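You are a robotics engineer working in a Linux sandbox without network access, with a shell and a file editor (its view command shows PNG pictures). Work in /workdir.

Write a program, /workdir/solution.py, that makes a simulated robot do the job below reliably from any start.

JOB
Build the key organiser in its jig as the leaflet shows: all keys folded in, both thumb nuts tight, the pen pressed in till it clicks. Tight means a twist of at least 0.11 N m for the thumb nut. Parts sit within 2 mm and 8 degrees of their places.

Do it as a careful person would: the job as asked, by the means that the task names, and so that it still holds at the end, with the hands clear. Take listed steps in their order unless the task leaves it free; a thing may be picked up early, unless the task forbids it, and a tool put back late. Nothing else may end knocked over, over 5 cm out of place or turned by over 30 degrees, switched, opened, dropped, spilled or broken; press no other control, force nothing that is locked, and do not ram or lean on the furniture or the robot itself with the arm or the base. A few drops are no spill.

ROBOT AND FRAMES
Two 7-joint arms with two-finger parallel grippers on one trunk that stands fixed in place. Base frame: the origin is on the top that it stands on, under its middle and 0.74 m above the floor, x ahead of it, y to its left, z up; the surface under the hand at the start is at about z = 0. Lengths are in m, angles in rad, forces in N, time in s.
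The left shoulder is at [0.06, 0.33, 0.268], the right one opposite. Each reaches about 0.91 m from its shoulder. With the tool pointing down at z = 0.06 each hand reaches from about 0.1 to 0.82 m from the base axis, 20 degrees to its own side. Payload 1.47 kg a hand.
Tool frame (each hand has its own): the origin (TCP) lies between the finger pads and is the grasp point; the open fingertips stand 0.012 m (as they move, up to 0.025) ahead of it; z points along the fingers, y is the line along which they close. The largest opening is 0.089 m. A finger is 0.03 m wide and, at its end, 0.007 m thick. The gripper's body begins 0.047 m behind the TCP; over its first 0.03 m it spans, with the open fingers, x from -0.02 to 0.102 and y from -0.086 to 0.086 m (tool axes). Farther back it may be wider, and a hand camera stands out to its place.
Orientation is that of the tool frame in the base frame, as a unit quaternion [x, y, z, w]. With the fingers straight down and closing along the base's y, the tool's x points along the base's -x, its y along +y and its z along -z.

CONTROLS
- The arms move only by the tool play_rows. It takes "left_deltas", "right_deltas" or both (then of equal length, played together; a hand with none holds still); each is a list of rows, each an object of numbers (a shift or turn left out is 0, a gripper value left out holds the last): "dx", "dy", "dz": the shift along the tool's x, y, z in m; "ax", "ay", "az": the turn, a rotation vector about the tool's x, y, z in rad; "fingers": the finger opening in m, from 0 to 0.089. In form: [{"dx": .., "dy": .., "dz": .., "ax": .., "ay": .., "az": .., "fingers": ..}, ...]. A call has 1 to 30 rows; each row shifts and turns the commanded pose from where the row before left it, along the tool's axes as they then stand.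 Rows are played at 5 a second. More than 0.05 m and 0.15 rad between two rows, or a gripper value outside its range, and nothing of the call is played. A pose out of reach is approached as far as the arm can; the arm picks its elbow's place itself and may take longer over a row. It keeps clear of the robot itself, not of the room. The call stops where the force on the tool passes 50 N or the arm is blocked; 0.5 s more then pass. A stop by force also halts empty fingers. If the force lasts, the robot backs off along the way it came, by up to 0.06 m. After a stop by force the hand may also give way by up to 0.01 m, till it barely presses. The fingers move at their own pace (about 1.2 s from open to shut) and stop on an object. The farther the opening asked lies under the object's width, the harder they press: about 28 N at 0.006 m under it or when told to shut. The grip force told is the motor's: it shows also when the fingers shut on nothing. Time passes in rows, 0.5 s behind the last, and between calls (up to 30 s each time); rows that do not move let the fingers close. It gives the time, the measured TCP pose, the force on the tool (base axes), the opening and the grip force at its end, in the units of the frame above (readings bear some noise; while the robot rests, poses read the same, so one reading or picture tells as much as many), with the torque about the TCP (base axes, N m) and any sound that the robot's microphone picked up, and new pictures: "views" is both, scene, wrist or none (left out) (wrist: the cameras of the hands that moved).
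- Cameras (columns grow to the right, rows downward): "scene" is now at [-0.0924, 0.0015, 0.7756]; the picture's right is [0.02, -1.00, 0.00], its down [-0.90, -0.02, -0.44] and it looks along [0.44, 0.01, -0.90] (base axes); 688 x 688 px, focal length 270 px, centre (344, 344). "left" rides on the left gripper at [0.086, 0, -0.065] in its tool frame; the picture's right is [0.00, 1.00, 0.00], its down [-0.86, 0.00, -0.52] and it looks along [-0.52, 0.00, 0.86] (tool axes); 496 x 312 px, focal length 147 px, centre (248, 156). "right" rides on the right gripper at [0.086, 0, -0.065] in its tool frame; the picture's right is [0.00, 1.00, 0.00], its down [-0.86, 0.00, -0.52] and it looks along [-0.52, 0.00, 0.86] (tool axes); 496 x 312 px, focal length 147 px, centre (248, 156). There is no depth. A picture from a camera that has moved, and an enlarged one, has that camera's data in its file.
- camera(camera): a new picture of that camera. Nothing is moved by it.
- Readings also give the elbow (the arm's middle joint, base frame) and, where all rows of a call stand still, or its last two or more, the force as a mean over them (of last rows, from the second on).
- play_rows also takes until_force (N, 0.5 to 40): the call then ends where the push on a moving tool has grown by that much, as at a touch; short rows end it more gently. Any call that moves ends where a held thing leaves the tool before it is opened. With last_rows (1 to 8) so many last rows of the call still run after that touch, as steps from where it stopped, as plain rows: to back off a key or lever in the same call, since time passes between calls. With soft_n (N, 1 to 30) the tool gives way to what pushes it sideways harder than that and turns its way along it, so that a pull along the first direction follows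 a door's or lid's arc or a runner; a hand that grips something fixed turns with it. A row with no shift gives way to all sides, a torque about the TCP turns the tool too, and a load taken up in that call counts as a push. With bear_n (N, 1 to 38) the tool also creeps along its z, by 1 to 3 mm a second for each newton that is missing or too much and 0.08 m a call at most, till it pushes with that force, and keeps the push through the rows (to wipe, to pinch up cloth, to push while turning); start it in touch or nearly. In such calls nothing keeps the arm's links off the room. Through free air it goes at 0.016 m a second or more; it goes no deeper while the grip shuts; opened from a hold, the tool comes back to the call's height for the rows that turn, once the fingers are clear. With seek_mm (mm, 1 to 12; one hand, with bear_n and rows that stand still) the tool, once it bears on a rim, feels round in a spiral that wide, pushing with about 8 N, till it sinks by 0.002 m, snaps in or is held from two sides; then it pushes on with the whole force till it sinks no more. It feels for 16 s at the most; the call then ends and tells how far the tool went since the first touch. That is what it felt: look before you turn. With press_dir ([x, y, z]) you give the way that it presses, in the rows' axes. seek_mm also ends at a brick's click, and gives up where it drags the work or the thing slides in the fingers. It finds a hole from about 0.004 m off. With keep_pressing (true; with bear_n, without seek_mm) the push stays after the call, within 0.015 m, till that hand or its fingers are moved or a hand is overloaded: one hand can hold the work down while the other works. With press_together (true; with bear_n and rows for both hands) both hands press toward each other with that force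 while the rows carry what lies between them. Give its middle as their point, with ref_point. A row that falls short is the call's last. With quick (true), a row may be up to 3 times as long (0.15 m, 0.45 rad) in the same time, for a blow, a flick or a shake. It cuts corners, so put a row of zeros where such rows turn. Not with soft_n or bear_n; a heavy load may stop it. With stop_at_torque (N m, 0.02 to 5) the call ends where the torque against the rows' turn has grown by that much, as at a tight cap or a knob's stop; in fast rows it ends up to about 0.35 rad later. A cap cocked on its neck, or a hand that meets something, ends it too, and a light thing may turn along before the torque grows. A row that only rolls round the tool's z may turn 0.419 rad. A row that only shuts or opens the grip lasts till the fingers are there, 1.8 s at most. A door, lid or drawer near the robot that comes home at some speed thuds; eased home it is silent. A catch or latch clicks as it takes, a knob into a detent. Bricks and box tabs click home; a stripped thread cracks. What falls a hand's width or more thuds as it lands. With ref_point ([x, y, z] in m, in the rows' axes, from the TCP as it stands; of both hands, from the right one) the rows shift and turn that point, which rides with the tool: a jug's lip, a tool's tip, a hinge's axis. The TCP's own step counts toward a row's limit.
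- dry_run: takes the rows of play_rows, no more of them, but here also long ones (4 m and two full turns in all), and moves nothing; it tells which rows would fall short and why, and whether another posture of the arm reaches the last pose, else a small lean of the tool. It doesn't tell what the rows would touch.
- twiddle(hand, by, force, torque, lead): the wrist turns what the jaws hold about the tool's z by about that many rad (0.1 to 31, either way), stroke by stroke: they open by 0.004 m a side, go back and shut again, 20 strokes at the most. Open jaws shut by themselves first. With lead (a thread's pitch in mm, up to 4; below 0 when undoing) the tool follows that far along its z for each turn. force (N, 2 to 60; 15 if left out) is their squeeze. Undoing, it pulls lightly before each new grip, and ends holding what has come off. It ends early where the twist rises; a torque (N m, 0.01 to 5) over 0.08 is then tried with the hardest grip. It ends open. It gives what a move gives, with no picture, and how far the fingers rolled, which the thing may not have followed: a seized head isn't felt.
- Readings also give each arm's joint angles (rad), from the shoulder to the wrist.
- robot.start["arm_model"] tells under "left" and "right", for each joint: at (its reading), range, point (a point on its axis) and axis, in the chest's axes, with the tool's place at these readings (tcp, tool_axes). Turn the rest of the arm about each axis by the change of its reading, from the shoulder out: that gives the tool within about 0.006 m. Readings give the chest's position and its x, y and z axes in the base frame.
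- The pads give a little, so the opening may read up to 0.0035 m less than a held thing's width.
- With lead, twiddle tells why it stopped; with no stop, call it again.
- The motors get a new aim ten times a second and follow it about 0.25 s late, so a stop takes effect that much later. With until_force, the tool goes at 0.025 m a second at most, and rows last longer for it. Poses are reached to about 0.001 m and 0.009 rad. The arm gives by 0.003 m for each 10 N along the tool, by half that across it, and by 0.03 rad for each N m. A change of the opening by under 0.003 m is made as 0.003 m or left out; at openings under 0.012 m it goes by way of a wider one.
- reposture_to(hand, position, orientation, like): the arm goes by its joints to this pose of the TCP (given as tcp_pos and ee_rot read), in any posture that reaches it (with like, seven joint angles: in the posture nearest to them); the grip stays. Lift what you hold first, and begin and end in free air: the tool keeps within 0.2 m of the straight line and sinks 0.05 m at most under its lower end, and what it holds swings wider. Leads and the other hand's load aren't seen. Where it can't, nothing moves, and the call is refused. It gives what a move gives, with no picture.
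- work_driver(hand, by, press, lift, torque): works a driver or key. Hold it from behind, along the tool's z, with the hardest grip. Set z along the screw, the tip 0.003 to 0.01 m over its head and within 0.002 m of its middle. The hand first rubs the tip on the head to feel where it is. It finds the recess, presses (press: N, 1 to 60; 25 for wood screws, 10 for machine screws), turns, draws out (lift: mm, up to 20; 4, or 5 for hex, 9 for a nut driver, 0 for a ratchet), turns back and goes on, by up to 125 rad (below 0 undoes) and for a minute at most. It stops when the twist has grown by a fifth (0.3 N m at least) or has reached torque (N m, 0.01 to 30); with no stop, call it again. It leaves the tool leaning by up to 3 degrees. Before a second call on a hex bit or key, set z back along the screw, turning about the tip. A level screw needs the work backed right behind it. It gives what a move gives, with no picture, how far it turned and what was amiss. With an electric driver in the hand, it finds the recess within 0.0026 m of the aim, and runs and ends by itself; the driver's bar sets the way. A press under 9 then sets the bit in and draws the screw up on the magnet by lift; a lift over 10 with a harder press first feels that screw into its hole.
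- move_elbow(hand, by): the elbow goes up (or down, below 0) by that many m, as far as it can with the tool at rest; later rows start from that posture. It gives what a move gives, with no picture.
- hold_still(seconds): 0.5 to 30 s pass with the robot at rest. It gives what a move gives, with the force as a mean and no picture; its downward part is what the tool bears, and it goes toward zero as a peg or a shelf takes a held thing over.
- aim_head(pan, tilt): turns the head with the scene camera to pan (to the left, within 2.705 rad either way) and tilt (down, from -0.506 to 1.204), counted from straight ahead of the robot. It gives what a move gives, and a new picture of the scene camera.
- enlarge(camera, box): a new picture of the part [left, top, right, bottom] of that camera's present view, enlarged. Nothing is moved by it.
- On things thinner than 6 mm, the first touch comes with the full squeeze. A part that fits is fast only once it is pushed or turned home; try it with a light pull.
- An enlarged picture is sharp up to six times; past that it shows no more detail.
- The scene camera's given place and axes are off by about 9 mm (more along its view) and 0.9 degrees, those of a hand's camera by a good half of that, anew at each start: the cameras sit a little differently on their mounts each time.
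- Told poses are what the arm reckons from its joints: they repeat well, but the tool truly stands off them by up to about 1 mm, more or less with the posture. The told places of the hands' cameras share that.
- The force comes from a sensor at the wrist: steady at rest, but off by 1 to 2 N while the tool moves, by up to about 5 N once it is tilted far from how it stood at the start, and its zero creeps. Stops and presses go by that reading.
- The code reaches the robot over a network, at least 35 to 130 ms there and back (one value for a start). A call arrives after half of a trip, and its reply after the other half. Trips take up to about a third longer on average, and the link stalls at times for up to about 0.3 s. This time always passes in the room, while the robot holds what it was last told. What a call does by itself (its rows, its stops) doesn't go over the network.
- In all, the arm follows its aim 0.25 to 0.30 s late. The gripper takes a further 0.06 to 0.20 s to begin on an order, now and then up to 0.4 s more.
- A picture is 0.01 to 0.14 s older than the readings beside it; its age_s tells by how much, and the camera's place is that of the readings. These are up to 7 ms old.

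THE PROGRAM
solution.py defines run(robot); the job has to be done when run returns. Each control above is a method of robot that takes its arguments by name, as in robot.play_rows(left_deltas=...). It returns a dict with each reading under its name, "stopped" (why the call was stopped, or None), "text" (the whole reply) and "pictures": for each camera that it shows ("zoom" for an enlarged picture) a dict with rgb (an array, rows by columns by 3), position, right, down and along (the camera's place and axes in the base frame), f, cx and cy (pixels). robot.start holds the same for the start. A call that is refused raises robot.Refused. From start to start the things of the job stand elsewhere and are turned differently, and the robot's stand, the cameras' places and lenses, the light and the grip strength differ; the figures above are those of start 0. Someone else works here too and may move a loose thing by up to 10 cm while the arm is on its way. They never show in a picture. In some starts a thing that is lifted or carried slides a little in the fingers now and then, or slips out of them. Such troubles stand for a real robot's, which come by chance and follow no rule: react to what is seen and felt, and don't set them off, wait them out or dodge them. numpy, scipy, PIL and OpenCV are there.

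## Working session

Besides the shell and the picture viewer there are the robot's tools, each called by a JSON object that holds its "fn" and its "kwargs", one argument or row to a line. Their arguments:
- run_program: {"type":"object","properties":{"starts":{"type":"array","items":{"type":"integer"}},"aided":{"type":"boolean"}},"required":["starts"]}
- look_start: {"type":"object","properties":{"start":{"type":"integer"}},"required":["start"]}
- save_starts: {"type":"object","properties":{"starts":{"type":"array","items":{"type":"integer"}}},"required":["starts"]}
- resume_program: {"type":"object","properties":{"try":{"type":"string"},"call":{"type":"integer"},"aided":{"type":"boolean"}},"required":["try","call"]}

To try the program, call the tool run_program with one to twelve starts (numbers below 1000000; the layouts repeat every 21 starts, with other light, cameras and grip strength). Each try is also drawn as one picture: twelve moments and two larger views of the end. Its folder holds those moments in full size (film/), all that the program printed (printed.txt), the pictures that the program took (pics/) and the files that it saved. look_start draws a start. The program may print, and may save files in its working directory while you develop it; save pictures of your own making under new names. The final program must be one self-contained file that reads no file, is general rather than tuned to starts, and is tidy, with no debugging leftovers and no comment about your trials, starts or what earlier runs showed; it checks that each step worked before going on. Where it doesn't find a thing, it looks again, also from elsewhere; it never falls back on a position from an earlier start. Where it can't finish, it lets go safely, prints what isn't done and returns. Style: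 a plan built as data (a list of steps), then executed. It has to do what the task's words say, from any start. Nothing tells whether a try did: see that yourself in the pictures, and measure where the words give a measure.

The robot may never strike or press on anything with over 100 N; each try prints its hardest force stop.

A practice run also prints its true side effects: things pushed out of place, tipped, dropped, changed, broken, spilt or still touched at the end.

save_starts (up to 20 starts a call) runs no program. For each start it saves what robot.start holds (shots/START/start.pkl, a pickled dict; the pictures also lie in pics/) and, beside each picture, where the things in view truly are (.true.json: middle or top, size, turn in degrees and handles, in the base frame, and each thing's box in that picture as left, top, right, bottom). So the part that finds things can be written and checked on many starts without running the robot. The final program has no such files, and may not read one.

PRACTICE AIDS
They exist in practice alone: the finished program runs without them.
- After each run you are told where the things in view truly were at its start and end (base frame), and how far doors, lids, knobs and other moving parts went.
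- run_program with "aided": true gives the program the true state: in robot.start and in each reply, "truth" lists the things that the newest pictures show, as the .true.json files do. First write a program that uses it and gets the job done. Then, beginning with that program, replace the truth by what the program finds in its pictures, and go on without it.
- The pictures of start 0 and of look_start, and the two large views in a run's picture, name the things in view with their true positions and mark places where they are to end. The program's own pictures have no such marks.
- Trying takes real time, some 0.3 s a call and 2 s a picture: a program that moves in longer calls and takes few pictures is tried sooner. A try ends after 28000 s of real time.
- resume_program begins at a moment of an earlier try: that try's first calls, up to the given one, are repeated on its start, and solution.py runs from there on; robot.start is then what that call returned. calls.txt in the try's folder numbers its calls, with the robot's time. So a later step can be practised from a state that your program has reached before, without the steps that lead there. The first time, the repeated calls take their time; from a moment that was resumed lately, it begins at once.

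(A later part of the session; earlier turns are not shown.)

```bash
cd /workdir && cat src/a_geom.py src/b_parts.py
```

```text
import itertools
import math
from collections import Counter, namedtuple
from functools import cached_property, lru_cache

import cv2
import numpy as np
from scipy.optimize import least_squares
from scipy.spatial import ConvexHull
from scipy.spatial.transform import Rotation

MM = 0.001
DEG = math.pi / 180
X, Y, Z = np.eye(3)
TABLE = 0.5 * MM


# ---------------------------------------------------------------- poses

def turn(axis, angle):
    return Rotation.from_rotvec(np.asarray(axis, float) * angle).as_matrix()


def rotvec(matrix):
    return Rotation.from_matrix(matrix).as_rotvec()


def unit(vector):
    vector = np.asarray(vector, float)
    return vector / np.maximum(np.linalg.norm(vector, axis=-1, keepdims=True), 1e-12)


def pose(position=(0, 0, 0), rotation=None):
    """A 4 x 4 rigid transform."""
    result = np.eye(4)
    result[:3, 3] = position
    if rotation is not None:
        result[:3, :3] = rotation
    return result


def inverse(frame):
    return pose(-frame[:3, :3].T @ frame[:3, 3], frame[:3, :3].T)


def apply(frame, points):
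    return np.asarray(points, float) @ frame[:3, :3].T + frame[:3, 3]


def shifted(frame, by):
    """The frame moved along the base's axes."""
    return pose(frame[:3, 3] + by, frame[:3, :3])


def slid(x=0.0, y=0.0, z=0.0):
    return pose((x, y, z))


def spun(axis, angle):
    return pose(rotation=turn(axis, angle))


def yaw_of(frame):
    return math.atan2(frame[1, 0], frame[0, 0])


def tilt_of(frame):
    return math.acos(np.clip(frame[2, 2], -1, 1))


def apart(a, b):
    """Distance and angle between two frames."""
    return np.linalg.norm(a[:3, 3] - b[:3, 3]), np.linalg.norm(rotvec(a[:3, :3].T @ b[:3, :3]))


def about(point, frame):
    """The turn of the frame, made about that point."""
    return pose(point) @ frame @ pose(-np.asarray(point))


def righted(frame):
    """The frame turned upright by the shortest way."""
    return pose(frame[:3, 3], turn(unit(np.cross(frame[:3, 2], Z)), tilt_of(frame)) @ frame[:3, :3])


def level(position, yaw=0.0):
    return pose(position, turn(Z, yaw))


FINGERS_DOWN = spun(Y, math.pi)


# ---------------------------------------------------------------- shapes (given in mm)

def circle(radius, x=0.0, sides=24):
    angles = np.arange(sides) * 2 * math.pi / sides
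    return np.c_[x + radius * np.cos(angles), radius * np.sin(angles)]


def oblong(length, width, radius=0.0, x=0.0, y=0.0, steps=4):
    """A rectangle, its corners rounded by radius."""
    corners = []
    for quarter, (sx, sy) in enumerate(((1, 1), (-1, 1), (-1, -1), (1, -1))):
        for angle in np.linspace(0, math.pi / 2, steps + 1 if radius else 1) + quarter * math.pi / 2:
            corners.append((x + sx * (length / 2 - radius) + radius * math.cos(angle),
                            y + sy * (width / 2 - radius) + radius * math.sin(angle)))
    corners = np.array(corners)
    return corners[np.linalg.norm(corners - np.roll(corners, 1, 0), axis=1) > 1e-6]


def hull_planes(points):
    return np.unique(ConvexHull(points).equations.round(7), axis=0)


class Shape:
    """Convex solids for sight lines and clearances, and points on the edges that a picture shows."""

    def __init__(self, spacing=2.0):
        self.spacing = spacing * MM
        self.solids, self.corners, self.wells = [], [], []
        self.edges = np.zeros((0, 16))

    def solid(self, points):
        points = np.asarray(points, float) * MM
        self.solids.append(hull_planes(points))
        self.corners.append(points)
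        return self

    def block(self, outline, low, high):
        """An upright solid whose edges are not looked for."""
        return self.solid([(x, y, z) for x, y in outline for z in (low, high)])

    def prism(self, outline, low, high, paint=1):
        return self.loft([np.c_[outline, np.full(len(outline), z)] for z in (low, high)], paint)

    def loft(self, rings, paint=1):
        """A solid through rings of points that run anticlockwise about the way from the first to the last."""
        self.solid(np.vstack(rings))
        self._trace(np.array(rings) * MM, paint, -1)
        return self

    def well(self, outline, low, high, through=True):
        """A hole or a pocket in the solid that was added last."""
        rings = np.array([np.c_[outline, np.full(len(outline), z)] for z in (low, high)]) * MM
        self.wells.append((hull_planes(rings.reshape(-1, 3)), low * MM, high * MM, through))
        self._trace(rings, 0, len(self.wells) - 1)
        return self

    def _trace(self, rings, paint, well):
        along = np.roll(rings, -1, 1) - rings
        walls = unit(np.cross(along[:-1], rings[1:] - rings[:-1])) * (-1 if well >= 0 else 1)
        cap = np.tile(unit(np.cross(rings[0], along[0]).sum(0)), (1, rings.shape[1], 1))
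        faces = np.concatenate([-cap, walls, cap])
        for k, ring in enumerate(rings):
            lengths = np.linalg.norm(along[k], axis=1)
            marks = np.r_[0, np.cumsum(lengths)]
            count = max(int(marks[-1] / self.spacing), 16 if marks[-1] > 10 * MM else 4)
            for at in (np.arange(count) + 0.37) * marks[-1] / count:
                i = np.searchsorted(marks, at) - 1
                self._edge(ring[i] + along[k, i] * (at - marks[i]) / lengths[i], along[k, i],
                           faces[k, i], faces[k + 1, i], paint, well)
        for k in range(len(rings) - 1 if well < 0 else 0):
            for i, rise in enumerate(rings[k + 1] - rings[k]):
                count = int(np.linalg.norm(rise) / self.spacing)
                for share in (np.arange(count) + 0.5) / max(count, 1):
                    self._edge(rings[k, i] + rise * share, rise, walls[k, i - 1], walls[k, i], paint, well)

    def _edge(self, point, tangent, face_a, face_b, paint, well):
        sharp = face_a @ face_b < 0.5
        row = np.r_[point, unit(tangent), face_a, face_b, sharp, paint, len(self.solids) - 1, well]
        self.edges = np.vstack([self.edges, row])

    def join(self, other, frame):
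        """Adds another shape that stands at frame, which may be turned only about z."""
        back = inverse(frame)
        edges = other.edges.copy()
        edges[:, :12] = (edges[:, :12].reshape(-1, 4, 3) @ frame[:3, :3].T).reshape(-1, 12)
        edges[:, :3] += frame[:3, 3]
        edges[:, 14] += len(self.solids)
        edges[:, 15] += (edges[:, 15] >= 0) * len(self.wells)
        self.edges = np.vstack([self.edges, edges])
        self.solids += [planes @ back for planes in other.solids]
        self.corners += [apply(frame, points) for points in other.corners]
        self.wells += [(planes @ back, low + frame[2, 3], high + frame[2, 3], through)
                       for planes, low, high, through in other.wells]
        return self

    def only(self, wanted):
        """Keeps just the edge points for which wanted, given their places in mm, is true."""
        self.edges = self.edges[wanted(*self.edges[:, :3].T / MM)]
        return self

    @property
    def points(self):
        return np.vstack(self.corners)

    @property
    def middle(self):
        return (self.points.min(0) + self.points.max(0)) / 2

    @cached_property
    def skin(self):
        """Points along the edges of the solids, some millimetres apart."""
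        points = []
        for corners in self.corners:
            hull = ConvexHull(corners)
            for face, (simplex, neighbours) in enumerate(zip(hull.simplices, hull.neighbors)):
                for k, neighbour in enumerate(neighbours):
                    if face < neighbour and hull.equations[face, :3] @ hull.equations[neighbour, :3] < 0.8:
                        a, b = corners[np.delete(simplex, k)]
                        points.append(np.linspace(a, b, int(np.linalg.norm(b - a) / (4 * MM)) + 2))
        points = np.vstack(points)
        return points[np.unique((points / (1.5 * MM)).round(), axis=0, return_index=True)[1]]

    def distance(self, points):
        """A lower bound of the points' distances from the shape; below zero inside it."""
        return np.min([(points @ planes[:, :3].T + planes[:, 3]).max(-1) for planes in self.solids], axis=0)

    def hides(self, points, eye, owners=None):
        """Which of the points lie behind the shape as seen from eye, all in the shape's own frame."""
        hidden = np.zeros(len(points), bool)
        for index, planes in enumerate(self.solids):
            start = points @ planes[:, :3].T + planes[:, 3] + 0.1 * MM
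            rate = planes[:, :3] @ eye + planes[:, 3] - start
            crossing = -start / np.where(np.abs(rate) < 1e-12, 1e-12, rate)
            behind = np.where(rate < 0, crossing, 0).max(1).clip(0) < np.where(rate >= 0, crossing, 1).min(1)
            hidden |= behind if owners is None else behind & (owners != index)
        return hidden

    def outline(self, eye):
        """Indices of the edge points that face eye, and which of them lie on the silhouette."""
        points, sight = self.edges[:, :3], eye - self.edges[:, :3]
        front_a = (self.edges[:, 6:9] * sight).sum(1) > 0
        front_b = (self.edges[:, 9:12] * sight).sum(1) > 0
        rim = front_a != front_b
        seen = rim | (front_a & (self.edges[:, 12] > 0))
        for index, (planes, low, high, through) in enumerate(self.wells):
            mine = np.flatnonzero(self.edges[:, 15] == index)
            mouth = high if eye[2] > high else low
            deep = np.abs(points[mine, 2] - mouth) > 1e-6
            leave = points[mine] + sight[mine] * ((mouth - points[mine, 2]) / sight[mine, 2])[:, None]
            clear = (leave @ planes[:, :3].T + planes[:, 3]).max(1) < 1e-6
            seen[mine] = (~deep | clear) & (eye[2] > high or (through and eye[2] < low))
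            if through and (leave[deep] @ planes[:, :3].T + planes[:, 3]).max(1).min() < 1e-6:
                reach = points[mine] + sight[mine] * ((low + high - mouth - points[mine, 2]) / sight[mine, 2])[:, None]
                rim[mine] &= (reach @ planes[:, :3].T + planes[:, 3]).max(1) < 1e-6
            else:
                rim[mine] = False
        seen = np.flatnonzero(seen)
        if len(self.solids) > 1:
            seen = seen[~self.hides(points[seen], eye, self.edges[seen, 14])]
        return seen, rim[seen]


# ---------------------------------------------------------------- the kit and the gripper

POST_AT, POST_TOP = 47, 32
PLATE = oblong(120, 26, 13, steps=5)
KEY_OUTLINE = [(10.8, 4), (9.9, 7.3), (7.3, 9.9), (3.7, 11), (-3.7, 11), (-7.3, 9.9), (-9.9, 7.3), (-11, 3.7),
               (-11, -3.7), (-9.9, -7.3), (-7.3, -9.9), (-3.7, -11), (3.7, -11), (7.3, -9.9), (9.9, -7.3),
               (10.8, -4), (41.1, -4), (43.9, -1.3), (37, 3.7), (34, 1.1), (31, 3.3), (28, 0.8), (24.9, 3.6),
               (22, 1.5), (19.2, 4)]


def holed_plate(thickness):
    shape = Shape().prism(PLATE, 0, thickness)
    for x in (POST_AT, -POST_AT):
        shape.well(circle(3.1, x), 0, thickness)
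    return shape


def posts():
    shape, profile = Shape(1.0), ((2.5, 6), (2.5, POST_TOP - 1), (1.6, POST_TOP))
    for x in (POST_AT, -POST_AT):
        shape.loft([np.c_[circle(radius, x, 16), np.full(16, z)] for radius, z in profile], paint=2)
    return shape


def mini_pen():
    """Along x with its tip ahead and its tab up; the origin is on the barrel's axis."""
    profile = ((3, -31), (3, 21), (0.6, 31))
    shape = Shape(1.0).loft([np.c_[np.full(16, x), circle(radius, sides=16)] for radius, x in profile])
    return shape.prism(oblong(16, 6), 0, 10).only(lambda x, y, z: (z > 1) | (np.abs(x) > 8.1) | (z < -0.1))


def parts_board(stands):
    """A board with its felt, whose rim is looked for, and the little stands that carry the parts."""
    shape = Shape(8.0).prism(oblong(157.4, 197.6), 7.9, 8).only(lambda x, y, z: z > 7.95)
    shape.block(oblong(170, 210), 0, 7.7)
    for length, width, x, y, top in stands:
        shape.block(oblong(length, width, x=x, y=y), 8, top)
    return shape


def finger():
    """The finger on the tool's +y side, from the end of its pad's face."""
    shape = Shape(1.5)
    for width, inner, outer, end, radius, length in ((29, 0, 2, -1.2, 2.3, 40), (32, 2, 6.9, 0, 3.6, 42),
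                                                     (15.9, 6.9, 13.9, -6.4, 7.9, 52)):
        x, z = oblong(width, length, radius, y=end - length / 2, steps=3).T
        shape.loft([np.c_[x, np.full(len(x), y), z] for y in (outer, inner)])
    points, owners = shape.edges[:, :3], shape.edges[:, 14]
    buried = [((points @ planes[:, :3].T + planes[:, 3]).max(1) < 0.3 * MM) & (owners != index)
              for index, planes in enumerate(shape.solids)]
    shape.edges[:, 12] = 0
    return shape.only(lambda x, y, z: (z > -34) & ~np.any(buried, axis=0))


KEY_STANDS = [(36, 11, -28, y, 16) for y in (-30, -75)]
PLATE_STANDS = [(8, 21, x, y, 16) for y in (70, 20) for x in (25, -25)]
BRASS_BOARD = parts_board(KEY_STANDS + PLATE_STANDS + [(11, 11, 48, y, 16) for y in (-30, -75)])
STEEL_BOARD = parts_board(KEY_STANDS + PLATE_STANDS[:2] + [(77, 5, 0, y, 13) for y in (13.5, 26.5)]
                          + [(5, 18, x, 20, 13) for x in (36, -36)])
BOARD = parts_board([])
LEAFLET = Shape(10.0).loft([[(x, y, z) for y, z in ((-96, 0), (96, 0), (-48, 265), (-52, 265))] for x in (-210, 210)])
JIG = Shape(3.0).prism(oblong(160, 72, 5), 0, 18).well(oblong(121.2, 27.2), 13, 18, through=False)
POSTS = posts()
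POST_SCALE = Shape().prism(PLATE, 0, 6).join(POSTS, np.eye(4))
KEY = Shape(1.2).prism(KEY_OUTLINE, 0, 2.2).well(circle(3.1), 0, 2.2)
LINER = holed_plate(2)
RING = Shape(1.2).prism(circle(9), 0, 3).well(circle(3.1), 0, 3)
PEN_SCALE = holed_plate(8).well(oblong(67, 7.5), 3.5, 8, through=False)
NUT = (Shape(1.2).prism(circle(7), -6, -2.1).only(lambda x, y, z: z < -2.2)
       .prism(circle(9.8), -2.1, 6).well(circle(2.6), -6, 6, through=False))
PEN = mini_pen()
FINGER = finger()
PALM = Shape().block(oblong(60, 90, x=8), -100, -47)
BULK = Shape().block(oblong(128, 80, x=42), -110, -47).block(oblong(90, 90, 30, steps=1), -300, -100)


def fingertip(gap):
    """How far the fingertips stand ahead of the tool's origin at this opening."""
    return (math.sqrt(55 ** 2 - (gap / MM / 2 - 8.95) ** 2) - 30.24) * MM


def fingers(gap):
    side = slid(0, gap / 2, fingertip(gap))
    return Shape().join(FINGER, side).join(FINGER, spun(Z, math.pi) @ side)


def linkage(gap):
    """The bars that carry the fingers."""
    half, tip = gap / MM / 2, fingertip(gap) / MM
    shape = Shape()
    for side in (1, -1):
        section = [(half + 2, tip - 42), (half + 16, tip - 36), (min(half + 54, 87), -38), (45, -75), (10, -50)]
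        shape.solid([(x, side * y, z) for y, z in section for x in (-18, 18)])
    return shape
```

```bash
cd /workdir && cat src/c_fit.py src/d_kinds.py
```

```text
# ---------------------------------------------------------------- pictures and model fitting

class View:
    """A picture, the pose of its camera (x right, y down, z along) and what stands in front of it."""

    def __init__(self, rgb, camera, focal, centre, screens=()):
        self.rgb, self.camera, self.focal = rgb, camera, focal
        self.centre = np.asarray(centre, float) - 0.5
        self.screens = list(screens)
        self.size = np.array(rgb.shape[1::-1])
        self.layers = {}

    def project(self, points):
        local = (np.asarray(points) - self.camera[:3, 3]) @ self.camera[:3, :3]
        depth = np.maximum(local[..., 2:], 1e-3)
        return self.centre + self.focal * local[..., :2] / depth, depth[..., 0]

    def on_level(self, pixels, height):
        """Where the sight lines of the pixels meet a level plane."""
        flat = (np.asarray(pixels, float) - self.centre) / self.focal
        rays = np.concatenate([flat, np.ones_like(flat[..., :1])], -1) @ self.camera[:3, :3].T
        return self.camera[:3, 3] + rays * (height - self.camera[2, 3]) / np.minimum(rays[..., 2:], -1e-3)

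    def shows(self, points, others=(), border=3):
        """Which points lie in the picture and behind nothing known."""
        pixels = self.project(points)[0]
        seen = ((pixels > border) & (pixels < self.size - 1 - border)).all(1)
        for shape, frame in self.screens + list(others):
            back = inverse(frame)
            seen[seen] = ~shape.hides(apply(back, points[seen]), apply(back, self.camera[:3, 3]))
        return seen

    def from_above(self, centre, radius, pitch):
        """The square round centre as a camera at the same place would see it looking straight down."""
        eye, size = self.camera[:3, 3], int(2 * radius / pitch)
        plan = View(np.empty((size, size, 0)), pose(eye, turn(X, math.pi)), (eye[2] - centre[2]) / pitch,
                    size / 2 + (eye - centre)[:2] * (1, -1) / pitch, self.screens)
        pixels = self.project(plan.on_level(np.dstack(np.meshgrid(*[np.arange(size)] * 2)), centre[2]))[0]
        finer = pitch * self.focal / np.linalg.norm(centre - eye)
        plan.rgb = sample(cv2.GaussianBlur(self.tone, (0, 0), max(0.35 * finer, 0.3)), pixels)
        plan.open = sample(self.open, pixels, cv2.BORDER_CONSTANT)
        return plan

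    def seen_from(self, frame):
        """The same picture with its places given in the frame's own axes."""
        back = inverse(frame)
        view = View(self.rgb, back @ self.camera, self.focal, self.centre + 0.5,
                    [(shape, back @ each) for shape, each in self.screens])
        view.layers = self.layers
        return view

    @cached_property
    def tone(self):
        return cv2.GaussianBlur(self.rgb.astype(np.float32), (0, 0), 0.6)

    @cached_property
    def open(self):
        """One where the picture is not covered by a screen, else zero."""
        mask = np.ones(self.size[::-1], np.float32)
        for shape, frame in self.screens:
            for corners in shape.corners:
                pixels, depth = self.project(apply(frame, corners))
                if depth.min() > 20 * MM:
                    cv2.fillConvexPoly(mask, cv2.convexHull(pixels.round().astype(np.int32)), 0)
        return cv2.erode(mask, np.ones((7, 7)))

    def cues(self, paint, blur):
        """Two layers for the direction of any edge, as a doubled angle, and two for the way out of the paint."""
        if (paint, blur) not in self.layers:
            if blur:
                layers = cv2.GaussianBlur(self.cues(paint, 0), (0, 0), blur) * blur
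            else:
                root = np.sqrt(self.tone + 20)
                colour = 2 * root - root.mean(2, keepdims=True)
                (dx, px), (dy, py) = ([cv2.Sobel(layer, -1, *way, scale=1 / 8) for layer in (colour, paint(self.tone))]
                                      for way in ((1, 0), (0, 1)))
                edge = np.dstack([(dx * dx - dy * dy).mean(2), 2 * (dx * dy).mean(2)])
                edge /= (dx * dx + dy * dy).mean(2, keepdims=True) + 0.4 ** 2
                outward = -np.dstack([px, py]) / (np.hypot(px, py)[..., None] + 0.12)
                layers = np.dstack([edge, outward]) * self.open[..., None]
            self.layers[paint, blur] = layers.astype(np.float32)
        return self.layers[paint, blur]


def sample(image, pixels, border=cv2.BORDER_REPLICATE):
    grid = pixels.reshape(-1, pixels.shape[-2], 2).astype(np.float32)
    return cv2.remap(image, grid, None, cv2.INTER_LINEAR, borderMode=border).reshape(pixels.shape[:-1] + image.shape[2:])


Trace = namedtuple("Trace", "index rim points pixels normals slopes scale")


def trace(shape, frame, view, others=(), screened=True):
    """The shape's visible edge points in a view, their outward normals there, and how they follow the pose."""
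    eye = view.camera[:3, 3]
    index, rim = shape.outline(apply(inverse(frame), eye))
    points = apply(frame, shape.edges[index, :3])
    if screened:
        keep = view.shows(points, others)
        index, rim, points = index[keep], rim[keep], points[keep]
    edges = shape.edges[index]
    pixels, depth = view.project(points)
    across = unit(np.cross(edges[:, 3:6] @ frame[:3, :3].T, points - eye))
    outward = (edges[:, 6:9] + edges[:, 9:12]) @ frame[:3, :3].T
    across *= np.where((across * outward).sum(1) < 0, -1, 1)[:, None]
    flat = across @ view.camera[:3, :2]
    scale = view.focal / depth / np.linalg.norm(flat, axis=1)
    slopes = np.c_[across, np.cross(points - frame[:3, 3], across)] * scale[:, None]
    return Trace(index, rim, points, pixels, unit(flat), slopes, view.focal / depth)


def uncrowded(found, gap):
    """Leaves out the inner edges that run within gap pixels of the silhouette."""
    keep = np.ones(len(found.index), bool)
    if found.rim.any() and not found.rim.all():
        away = found.pixels[~found.rim, None] - found.pixels[found.rim]
        nearest = (away ** 2).sum(2).argmin(1)
        away = away[np.arange(len(nearest)), nearest]
        keep[~found.rim] = np.abs((away * found.normals[found.rim][nearest]).sum(1)) > gap
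    return Trace(*(column[keep] for column in found))


def contrasts(view, found, reach):
    """Edge strength along each normal, every half pixel out to reach."""
    steps = np.arange(-2 * reach - 1, 2 * reach + 2) * 0.5
    line = found.pixels[:, None] + steps[:, None] * found.normals[:, None]
    side = found.normals[:, None, ::-1] * (1, -1)
    profile = sum(sample(view.tone, line + side * k) for k in (-1.2, 0, 1.2)) / 3
    change = profile[:, 2:] - profile[:, :-2]
    light = (profile[:, 2:] + profile[:, :-2]).mean(2) / 2
    grey = change.mean(2, keepdims=True)
    strength = np.sqrt(grey[..., 0] ** 2 + 3 * ((change - grey) ** 2).mean(2))
    return steps[1:-1], strength * 12 / np.sqrt(light + 25)


def peaks(steps, strength, most=4):
    """The offsets and strengths of each row's strongest local maxima."""
    before, here, after = strength[:, :-2], strength[:, 1:-1], strength[:, 2:]
    height = np.where((here > before) & (here >= after), here, 0)
    offset = steps[1:-1] + 0.25 * ((after - before) / np.maximum(2 * here - before - after, 1e-6)).clip(-1, 1)
    best = np.argsort(-height, axis=1)[:, :most]
    return np.take_along_axis(offset, best, 1), np.take_along_axis(height, best, 1)


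def nudged(frame, step):
    return pose(frame[:3, 3] + step[:3], turn(step[3:], 1.0) @ frame[:3, :3])


FREE = np.array([30 * MM] * 3 + [30 * DEG] * 3)
FLAT = np.array([30 * MM] * 2 + [0.5 * MM] + [0.15 * DEG] * 2 + [30 * DEG])


def refine(shape, frame, views, widths=(3.0, 1.5, 0.8, 0.6), others=(), prior=None, slack=FREE):
    """Pulls a pose onto the edges in the views; widths are the rounds' catch ranges in pixels.

    The shape may be a list, with one shape for each view."""
    prior = frame if prior is None else prior
    shapes = shape if isinstance(shape, list) else [shape] * len(views)
    for width in widths:
        slopes, offsets, weights = [], [], []
        for shape, view in zip(shapes, views):
            found = uncrowded(trace(shape, frame, view, others), 1.5 + 2.5 * width)
            if len(found.index) >= 4:
                offset, height = peaks(*contrasts(view, found, math.ceil(2.5 * width) + 1))
                slopes.append(found.slopes)
                offsets.append(offset)
                weights.append(height ** 2 / (height ** 2 + 8 ** 2) * np.sqrt(height / 20))
        if not slopes:
            break
        slopes, offsets, weights = np.vstack(slopes), np.vstack(offsets), np.vstack(weights)
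        drift, step = offset_of(frame, prior), np.zeros(6)
        for _ in range(6):
            miss = offsets - (slopes @ step)[:, None]
            belief = weights * np.exp(-0.5 * (miss / width) ** 2)
            belief /= (belief.sum(1, keepdims=True) + 0.15) * (2 * width) ** 2
            step = np.linalg.solve(slopes.T @ (slopes * belief.sum(1)[:, None]) + np.diag(slack ** -2.0),
                                   slopes.T @ (belief * offsets).sum(1) - drift / slack ** 2)
        frame = nudged(frame, step)
    return frame


def support(shape, frame, views, others=()):
    """How well the views' edges bear a pose out, from 0 to 1, and on how many edge points that rests."""
    marks = []
    for shape, view in zip(shape if isinstance(shape, list) else [shape] * len(views), views):
        found = uncrowded(trace(shape, frame, view, others), 2.5)
        if len(found.index) >= 4:
            offset, height = peaks(*contrasts(view, found, 3))
            marks.append((height ** 2 / (height ** 2 + 6 ** 2) * np.exp(-0.5 * (offset / 0.7) ** 2)).max(1))
    marks = np.concatenate(marks) if marks else np.zeros(0)
    return marks.sum() / (len(marks) + 5), len(marks)


def offset_of(frame, origin):
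    """The step that leads from origin to frame."""
    return np.r_[frame[:3, 3] - origin[:3, 3], rotvec(frame[:3, :3] @ origin[:3, :3].T)]


def calibration(sightings):
    """The turn and shift of a camera on its tool under which its sightings agree.

    Each is a view, a shape, its pose as fitted there, and whether it rides on the tool or lies on the table.
    What lies on the table is one and the same thing."""
    weights = []
    for view, shape, frame, rides in sightings:
        slopes = trace(shape, frame, view, screened=not rides).slopes
        doubt = np.repeat((0.1 * MM, 0.4 * DEG) if rides else (0.25 * MM, 0.1 * DEG), 3)
        weights.append(np.linalg.inv(np.linalg.cholesky(9 * np.linalg.inv(slopes.T @ slopes) + np.diag(doubt ** 2))))
    lying = next((frame for _, _, frame, rides in sightings if not rides), np.eye(4))

    def misses(guess):
        change, place = nudged(np.eye(4), guess[:6]), level(lying[:3, 3] * (1, 1, 0) + guess[6:9], yaw_of(lying) + guess[9])
        terms = [weight @ offset_of(view.tool @ change @ inverse(view.tool) @ frame, view.tool if rides else place)
                 for weight, (view, _, frame, rides) in zip(weights, sightings)]
        return np.concatenate(terms + [guess[3:6] / DEG, [(guess[8] - TABLE) / (0.7 * MM)], guess[6:]])

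    return nudged(np.eye(4), least_squares(misses, np.zeros(10), x_scale=MM).x[:6])


def cue_weights(normals, painted):
    """What each layer of the cues counts for on an edge with this outward normal."""
    x, y = normals[..., 0], normals[..., 1]
    return np.stack([x * x - y * y, 2 * x * y, x * painted, y * painted], -1)


def silhouette_marks(shape, positions, rotations, view, paint, blur):
    """How well the silhouette and the holes' mouths fit the view's blurred cues, for many poses at once."""
    edges = shape.edges[::1 + len(shape.edges) // 300].astype(np.float32)
    to_camera = (view.camera[:3, :3].T @ rotations).astype(np.float32)
    origin = ((positions - view.camera[:3, 3]) @ view.camera[:3, :3]).astype(np.float32)
    eyes = -(origin[:, None] @ to_camera)[:, 0]
    front_a, front_b = (eyes @ faces.T > (faces * edges[:, :3]).sum(1) for faces in (edges[:, 6:9], edges[:, 9:12]))
    mouths = np.where(np.abs(edges[:, 8]) > 0.9, front_a, front_b)
    which, index = np.nonzero(np.where(edges[:, 15] < 0, front_a != front_b, mouths))
    points, tangents, outward = ((to_camera @ vectors.T)[which, :, index]
                                 for vectors in (edges[:, :3], edges[:, 3:6], edges[:, 6:9] + edges[:, 9:12]))
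    points += origin[which]
    across = np.cross(tangents, points)
    normals = unit(across[:, :2]) * np.sign((across * outward).sum(1))[:, None]
    pixels = view.centre + view.focal * points[:, :2] / np.maximum(points[:, 2:], 1e-3)
    pixels = np.resize(pixels, (len(pixels) // 1000 + 1, 1000, 2))
    cues = sample(view.cues(paint, blur), pixels, cv2.BORDER_CONSTANT).reshape(-1, 4)[:len(index)]
    marks = (cues * cue_weights(normals, edges[index, 13] == 1)).sum(1)
    return np.bincount(which, marks, len(positions)) / (np.bincount(which, minlength=len(positions)) + 1)


def search(shape, paint, frames, views, spread, blurs=(2.5, 1.8, 1.2, 0.8, 0.6), crowd=240):
    """The best pose near the frames, by a crowd of trial poses that closes in; blurs are in mm.

    The spread is that of shifts along and turns about the base axes. The shape may be a list, one for each view."""
    dice = np.random.default_rng(0)
    shapes = shape if isinstance(shape, list) else [shape] * len(views)
    middle = shapes[0].points.mean(0)
    places, rotations = np.array([apply(frame, middle) for frame in frames]), np.array(frames)[:, :3, :3]
    for step, blur in enumerate(np.repeat(blurs, 2)):
        parents = np.arange(crowd * (1 if step else 3)) % len(places)
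        moves = dice.normal(size=(len(parents), 6)) * spread * 0.72 ** step * dice.uniform(0.2, 1, (len(parents), 1))
        moves[:len(places)] = 0
        places = places[parents] + moves[:, :3]
        rotations = Rotation.from_rotvec(moves[:, 3:]).as_matrix() @ rotations[parents]
        marks = 0
        for shape, view in zip(shapes, views):
            pixels = blur * MM * view.focal / view.project(places[0])[1]
            marks = marks + silhouette_marks(shape, places - rotations @ middle, rotations, view, paint,
                                             1.5 ** round(math.log(max(pixels, 1), 1.5)))
        best = np.argsort(-marks)[:12]
        places, rotations = places[best], rotations[best]
    return pose(places[0] - rotations[0] @ middle, rotations[0])


def propose(kind, view, centre, radius, most):
    """Likely poses of a kind of thing round centre, by sliding its silhouettes over the view from above."""
    middle = kind.shape.points.mean(0)
    reach = np.linalg.norm(kind.shape.points - middle, axis=1).max()
    centre = np.r_[centre[:2], kind.height * MM]
    plan = view.from_above(centre, radius + reach, kind.pitch * MM)
    anchor, size, pad = plan.project(centre)[0], plan.size[0], int(3 * reach / MM / kind.pitch)
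    weights = cue_weights(np.tile(circle(1, sides=16), (2, 1)), np.arange(32) >= 16).astype(np.float32)
    maps = np.pad(np.tensordot(weights, plan.cues(kind.paint, 1.2), (1, 2)), ((0, 0), (pad, pad), (pad, pad)))
    best, which = np.zeros((size, size), np.float32), np.zeros((size, size), int)
    for index, rotation in enumerate(kind.attitudes):
        found = trace(kind.shape, pose(centre - rotation @ middle, rotation), plan, screened=False)
        rim = np.flatnonzero(found.rim)[::1 + found.rim.sum() // 90]
        offsets = (found.pixels[rim] - anchor).round().astype(int).clip(-pad, pad) + pad
        layers = np.round(np.arctan2(*found.normals[rim].T[::-1]) * 8 / math.pi).astype(int) % 16
        marks = np.zeros_like(best)
        for (x, y), layer in zip(offsets, layers + 16 * (kind.shape.edges[found.index[rim], 13] == 1)):
            marks += maps[layer, y:y + size, x:x + size]
        marks /= len(rim)
        which[marks > best] = index
        best = np.maximum(best, marks)
    apart_by = 2 * int(0.4 * min(reach, 25 * MM) / MM / kind.pitch) + 1
    rows, columns = np.nonzero((best == cv2.dilate(best, np.ones((apart_by, apart_by)))) & (best > 0.1))
    proposals = []
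    for k in np.argsort(-best[rows, columns])[:most]:
        rotation, place = kind.attitudes[which[rows[k], columns[k]]], plan.on_level((columns[k], rows[k]), centre[2])
        proposals.append((best[rows[k], columns[k]], pose(place - rotation @ middle, rotation)))
    return proposals


# ---------------------------------------------------------------- what each kind of thing looks like

def tint(rgb, more, less):
    return (rgb[..., more] - rgb[..., less]) / np.sqrt(rgb.max(-1) + 20)


def ramp(values, low, high):
    return ((values - low) / (high - low)).clip(0, 1)


def blue(rgb):
    return ramp(tint(rgb, 2, 0), 3.3, 6)


def red(rgb):
    return ramp(tint(rgb, 0, 1), 4, 6.5)


def grey(rgb):
    return ramp(tint(rgb, 2, 0), -4, 0)


def black(rgb):
    return 1 - ramp(rgb.max(-1), 35, 90)


def white(rgb):
    return ramp(rgb.min(-1), 70, 220)


def brassy(rgb):
    return ramp(rgb[..., 1], 60, 220) / 2 + ramp(tint(rgb, 1, 2) - tint(rgb, 0, 1), 0.5, 4) / 2


def steel_or_orange(rgb):
    steel = ramp(tint(rgb, 2, 0), -3.2, -1.2) * ramp(tint(rgb, 2, 0), 2.4, 1.2)
    return np.maximum(red(rgb), steel * ramp(rgb.max(-1), 40, 90))


def attitudes(yaws, *leans):
    """Turns about the upright, in degrees, of a thing that lies flat or has a lean: a roll and a pitch."""
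    return [turn(Z, yaw * DEG) @ turn(Y, pitch * DEG) @ turn(X, roll * DEG)
            for roll, pitch in leans or [(0, 0)] for yaw in yaws]


class Kind:
    """A kind of thing: its looks, the height, grid and attitudes at which it is sought, and its symmetry.

    It fits its place in so many turns about its z. Twins are turns that are easily mistaken for none."""

    def __init__(self, name, shape, paint, height, pitch, attitudes, turns=2, twins=(), reversible=False):
        self.name, self.shape, self.paint = name, shape, paint
        self.height, self.pitch, self.attitudes = height, pitch, attitudes
        self.turns = [spun(Z, 2 * math.pi * k / turns) for k in range(turns)]
        self.twins = [about(shape.middle, pose(rotation=twin)) for twin in twins]
        self.round, self.reversible = turns > 2, reversible

    def tidy(self, frame):
        """The same pose with its better face up and, if the thing is round, its y level."""
        if self.reversible and frame[2, 2] < 0:
            frame = frame @ about(self.shape.middle, spun(X, math.pi))
        if self.round:
            side = unit(np.cross(Z, frame[:3, 2])) if abs(frame[2, 2]) < math.cos(2 * DEG) else Y
            frame = frame @ spun(Z, math.atan2(-side @ frame[:3, 0], side @ frame[:3, 1]))
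        return frame


PLATE_ATTITUDES = attitudes(range(0, 180, 4), (0, 0), (0, 18), (35, 0))
KEY_ATTITUDES = attitudes(range(0, 360, 8)) + attitudes(range(0, 360, 12), (45, 0), (0, 35))
RING_ATTITUDES = attitudes([0]) + attitudes(range(0, 360, 45), (40, 0))
NUT_ATTITUDES = attitudes([0]) + attitudes(range(0, 360, 30), (22, 0), (52, 0), (90, 0))
PEN_ATTITUDES = attitudes(range(0, 360, 8), (0, 0), (75, 0), (-75, 0))
FLIP = attitudes([0], (180, 0))
NUT_TWINS = FLIP + attitudes(range(0, 360, 60), (40, 0), (90, 0), (140, 0))
PEN_TWINS = attitudes([0, 180], *[(roll, 0) for roll in range(0, 360, 45)])

A_LEAFLET = Kind("leaflet", LEAFLET, grey, 132.5, 5, attitudes(range(60, 121, 3)))
A_BOARD = Kind("parts board", BOARD, grey, 6, 4, attitudes(range(0, 180, 3)))
A_JIG = Kind("jig", JIG, grey, 9, 3, attitudes(range(0, 180, 4)))
A_POST_SCALE = Kind("post scale", POST_SCALE, blue, 28, 2, PLATE_ATTITUDES)
A_BRASS_KEY = Kind("brass key", KEY, brassy, 15, 1.3, KEY_ATTITUDES, turns=1, twins=FLIP)
A_LINER = Kind("liner", LINER, red, 15, 2, PLATE_ATTITUDES, reversible=True)
A_STEEL_KEY = Kind("steel key", KEY, white, 15, 1.3, KEY_ATTITUDES, turns=1, twins=FLIP)
A_RING = Kind("spacer ring", RING, white, 15, 1, RING_ATTITUDES, turns=12, twins=RING_ATTITUDES[1::2], reversible=True)
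A_PEN_SCALE = Kind("pen scale", PEN_SCALE, blue, 18, 2, PLATE_ATTITUDES, twins=FLIP)
A_NUT = Kind("thumb nut", NUT, black, 10, 1, NUT_ATTITUDES, turns=12, twins=NUT_TWINS)
A_PEN = Kind("pen", PEN, steel_or_orange, 9, 1.3, PEN_ATTITUDES, twins=PEN_TWINS)


# ---------------------------------------------------------------- recognising things

ROUGHLY = np.array([5 * MM, 5 * MM, 8 * MM, 18 * DEG, 18 * DEG, 8 * DEG])
NEARLY = np.array([2.5 * MM] * 3 + [6 * DEG] * 3)
TWIN_SPREAD = np.array([2 * MM] * 3 + [12 * DEG] * 3)
RESTING_HEIGHTS = TABLE + np.array([0, 8, 16, 18]) * MM


class Thing:
    """Something that has been seen. In a hand it has a grip: its pose in the tool's frame."""

    def __init__(self, kind, frame, views=(), merit=0.0):
        self.kind, self.shape, self.frame = kind, kind.shape, frame
        self.views, self.merit = list(views), merit
        self.grip = self.width = None

    @property
    def centre(self):
        return apply(self.frame, self.shape.middle)

    def overlaps(self, other):
        """The share of this thing that lies in the other, give or take a little."""
        return np.mean(other.shape.distance(apply(inverse(other.frame) @ self.frame, self.shape.skin)) < 2.5 * MM)


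def showing(shape, frame, views, others=()):
    """Those of the views that show a fair share of the shape."""
    return [view for view in views if view.shows(apply(frame, shape.skin), others).mean() > 0.4]


def likeness(kind, frame, views, others=()):
    """How well the silhouette's blurred edges, the sharp edges and the paint within bear a pose out, in sum."""
    marks = []
    for view in showing(kind.shape, frame, views, others):
        found = trace(kind.shape, frame, view, others)
        edges = kind.shape.edges[found.index]
        rim = found.rim & (edges[:, 13] == 1) & (edges[:, 15] < 0)
        if rim.sum() > 8:
            pixels, normals, scale = found.pixels[rim][None], found.normals[rim], found.scale[rim, None] * MM
            cues = sample(view.cues(kind.paint, 1.5 ** round(math.log(max(0.6 * scale.mean(), 1), 1.5))), pixels)
            paint = kind.paint(sample(view.tone, pixels - 1.8 * scale * normals)).mean()
            marks.append(min((cues * cue_weights(normals, True)).sum(-1).mean(), 1.2) * min(1, 4 * paint)
                         + support(kind.shape, frame, [view], others)[0] + paint / 2)
    return sum(marks) / (len(marks) + 0.02)


def rested(kind, frame, views, others):
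    """The pose laid flat on the surface under it, if the views agree with that."""
    flat = righted(frame) if frame[2, 2] > 0 else righted(frame @ spun(X, math.pi)) @ spun(X, math.pi)
    lifts = RESTING_HEIGHTS - apply(flat, kind.shape.points)[:, 2].min()
    lift = lifts[np.abs(lifts).argmin()]
    if apart(flat, frame)[1] > 14 * DEG or abs(lift) > 4 * MM:
        return frame
    sight = flat[:3, 3] - views[0].camera[:3, 3]
    flat = shifted(flat, lift * (sight / sight[2] if len(views) == 1 else Z))
    flat = refine(kind.shape, flat, views, (2.5, 1.5, 0.8, 0.6), others, slack=FLAT)
    free, bound = (support(kind.shape, each, views, others)[0] for each in (frame, flat))
    return flat if bound > free - 0.06 else frame


def recognise(kind, frame, views, spread=ROUGHLY, others=()):
    """The thing of this kind that fits best near the frame."""
    def worth(trial):
        return likeness(kind, trial, views, others) + 0.03 * trial[2, 2]

    def sharpened(trial):
        return refine(kind.shape, trial, views, (2, 1.2, 0.8, 0.6), others)

    frames = [sharpened(search(kind.shape, kind.paint, [frame], views, spread))]
    if worth(frames[0]) > 1:
        twins = [search(kind.shape, kind.paint, [frames[0] @ twin], views, TWIN_SPREAD, (1.5, 1, 0.7), 50)
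                 for twin in kind.twins]
        frames += [sharpened(twin) for twin in sorted(twins, key=worth)[-5:]]
    frame = max(frames, key=worth)
    frame = kind.tidy(rested(kind, frame, views, others))
    sunk = not -4 * MM < apply(frame, kind.shape.points)[:, 2].min() < 48 * MM
    return Thing(kind, frame, views, 0.0 if sunk else likeness(kind, frame, views, others))


def spot(kind, views, centre, radius, others=()):
    """What might be things of this kind round centre, the likeliest first."""
    proposals = sorted((each for view in views for each in propose(kind, view, centre, radius, 6)), key=lambda p: -p[0])
    things, tried = [], []
    for _, frame in proposals:
        place = apply(frame, kind.shape.middle)
        if len(things) < 6 and all(np.linalg.norm(place - each) > 9 * MM for each in tried):
            things.append(recognise(kind, frame, showing(kind.shape, frame, views) or views, others=others))
            tried += [place, things[-1].centre]
    return sorted(things, key=lambda thing: -thing.merit)


def spot_fixtures(kind, views, centre, radius):
    """What might be large things of this kind that stand flat on the table, the likeliest first."""
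    things, spread = [], np.array([10 * MM, 10 * MM, 1 * MM, 0, 0, 3 * DEG])
    for _, frame in (each for view in views for each in propose(kind, view, centre, radius, 4)):
        frame = level(np.r_[frame[:2, 3], TABLE], yaw_of(frame))
        seeing = showing(kind.shape, frame, views) or views
        frame = search(kind.shape, kind.paint, [frame], seeing, spread, (8, 5, 3), 80)
        marks = [silhouette_marks(kind.shape, frame[None, :3, 3], frame[None, :3, :3], view, kind.paint, 1.5)
                 for view in seeing]
        things.append(Thing(kind, level(np.r_[frame[:2, 3], TABLE], yaw_of(frame)), seeing, np.mean(marks)))
    return sorted(things, key=lambda thing: -thing.merit)
```

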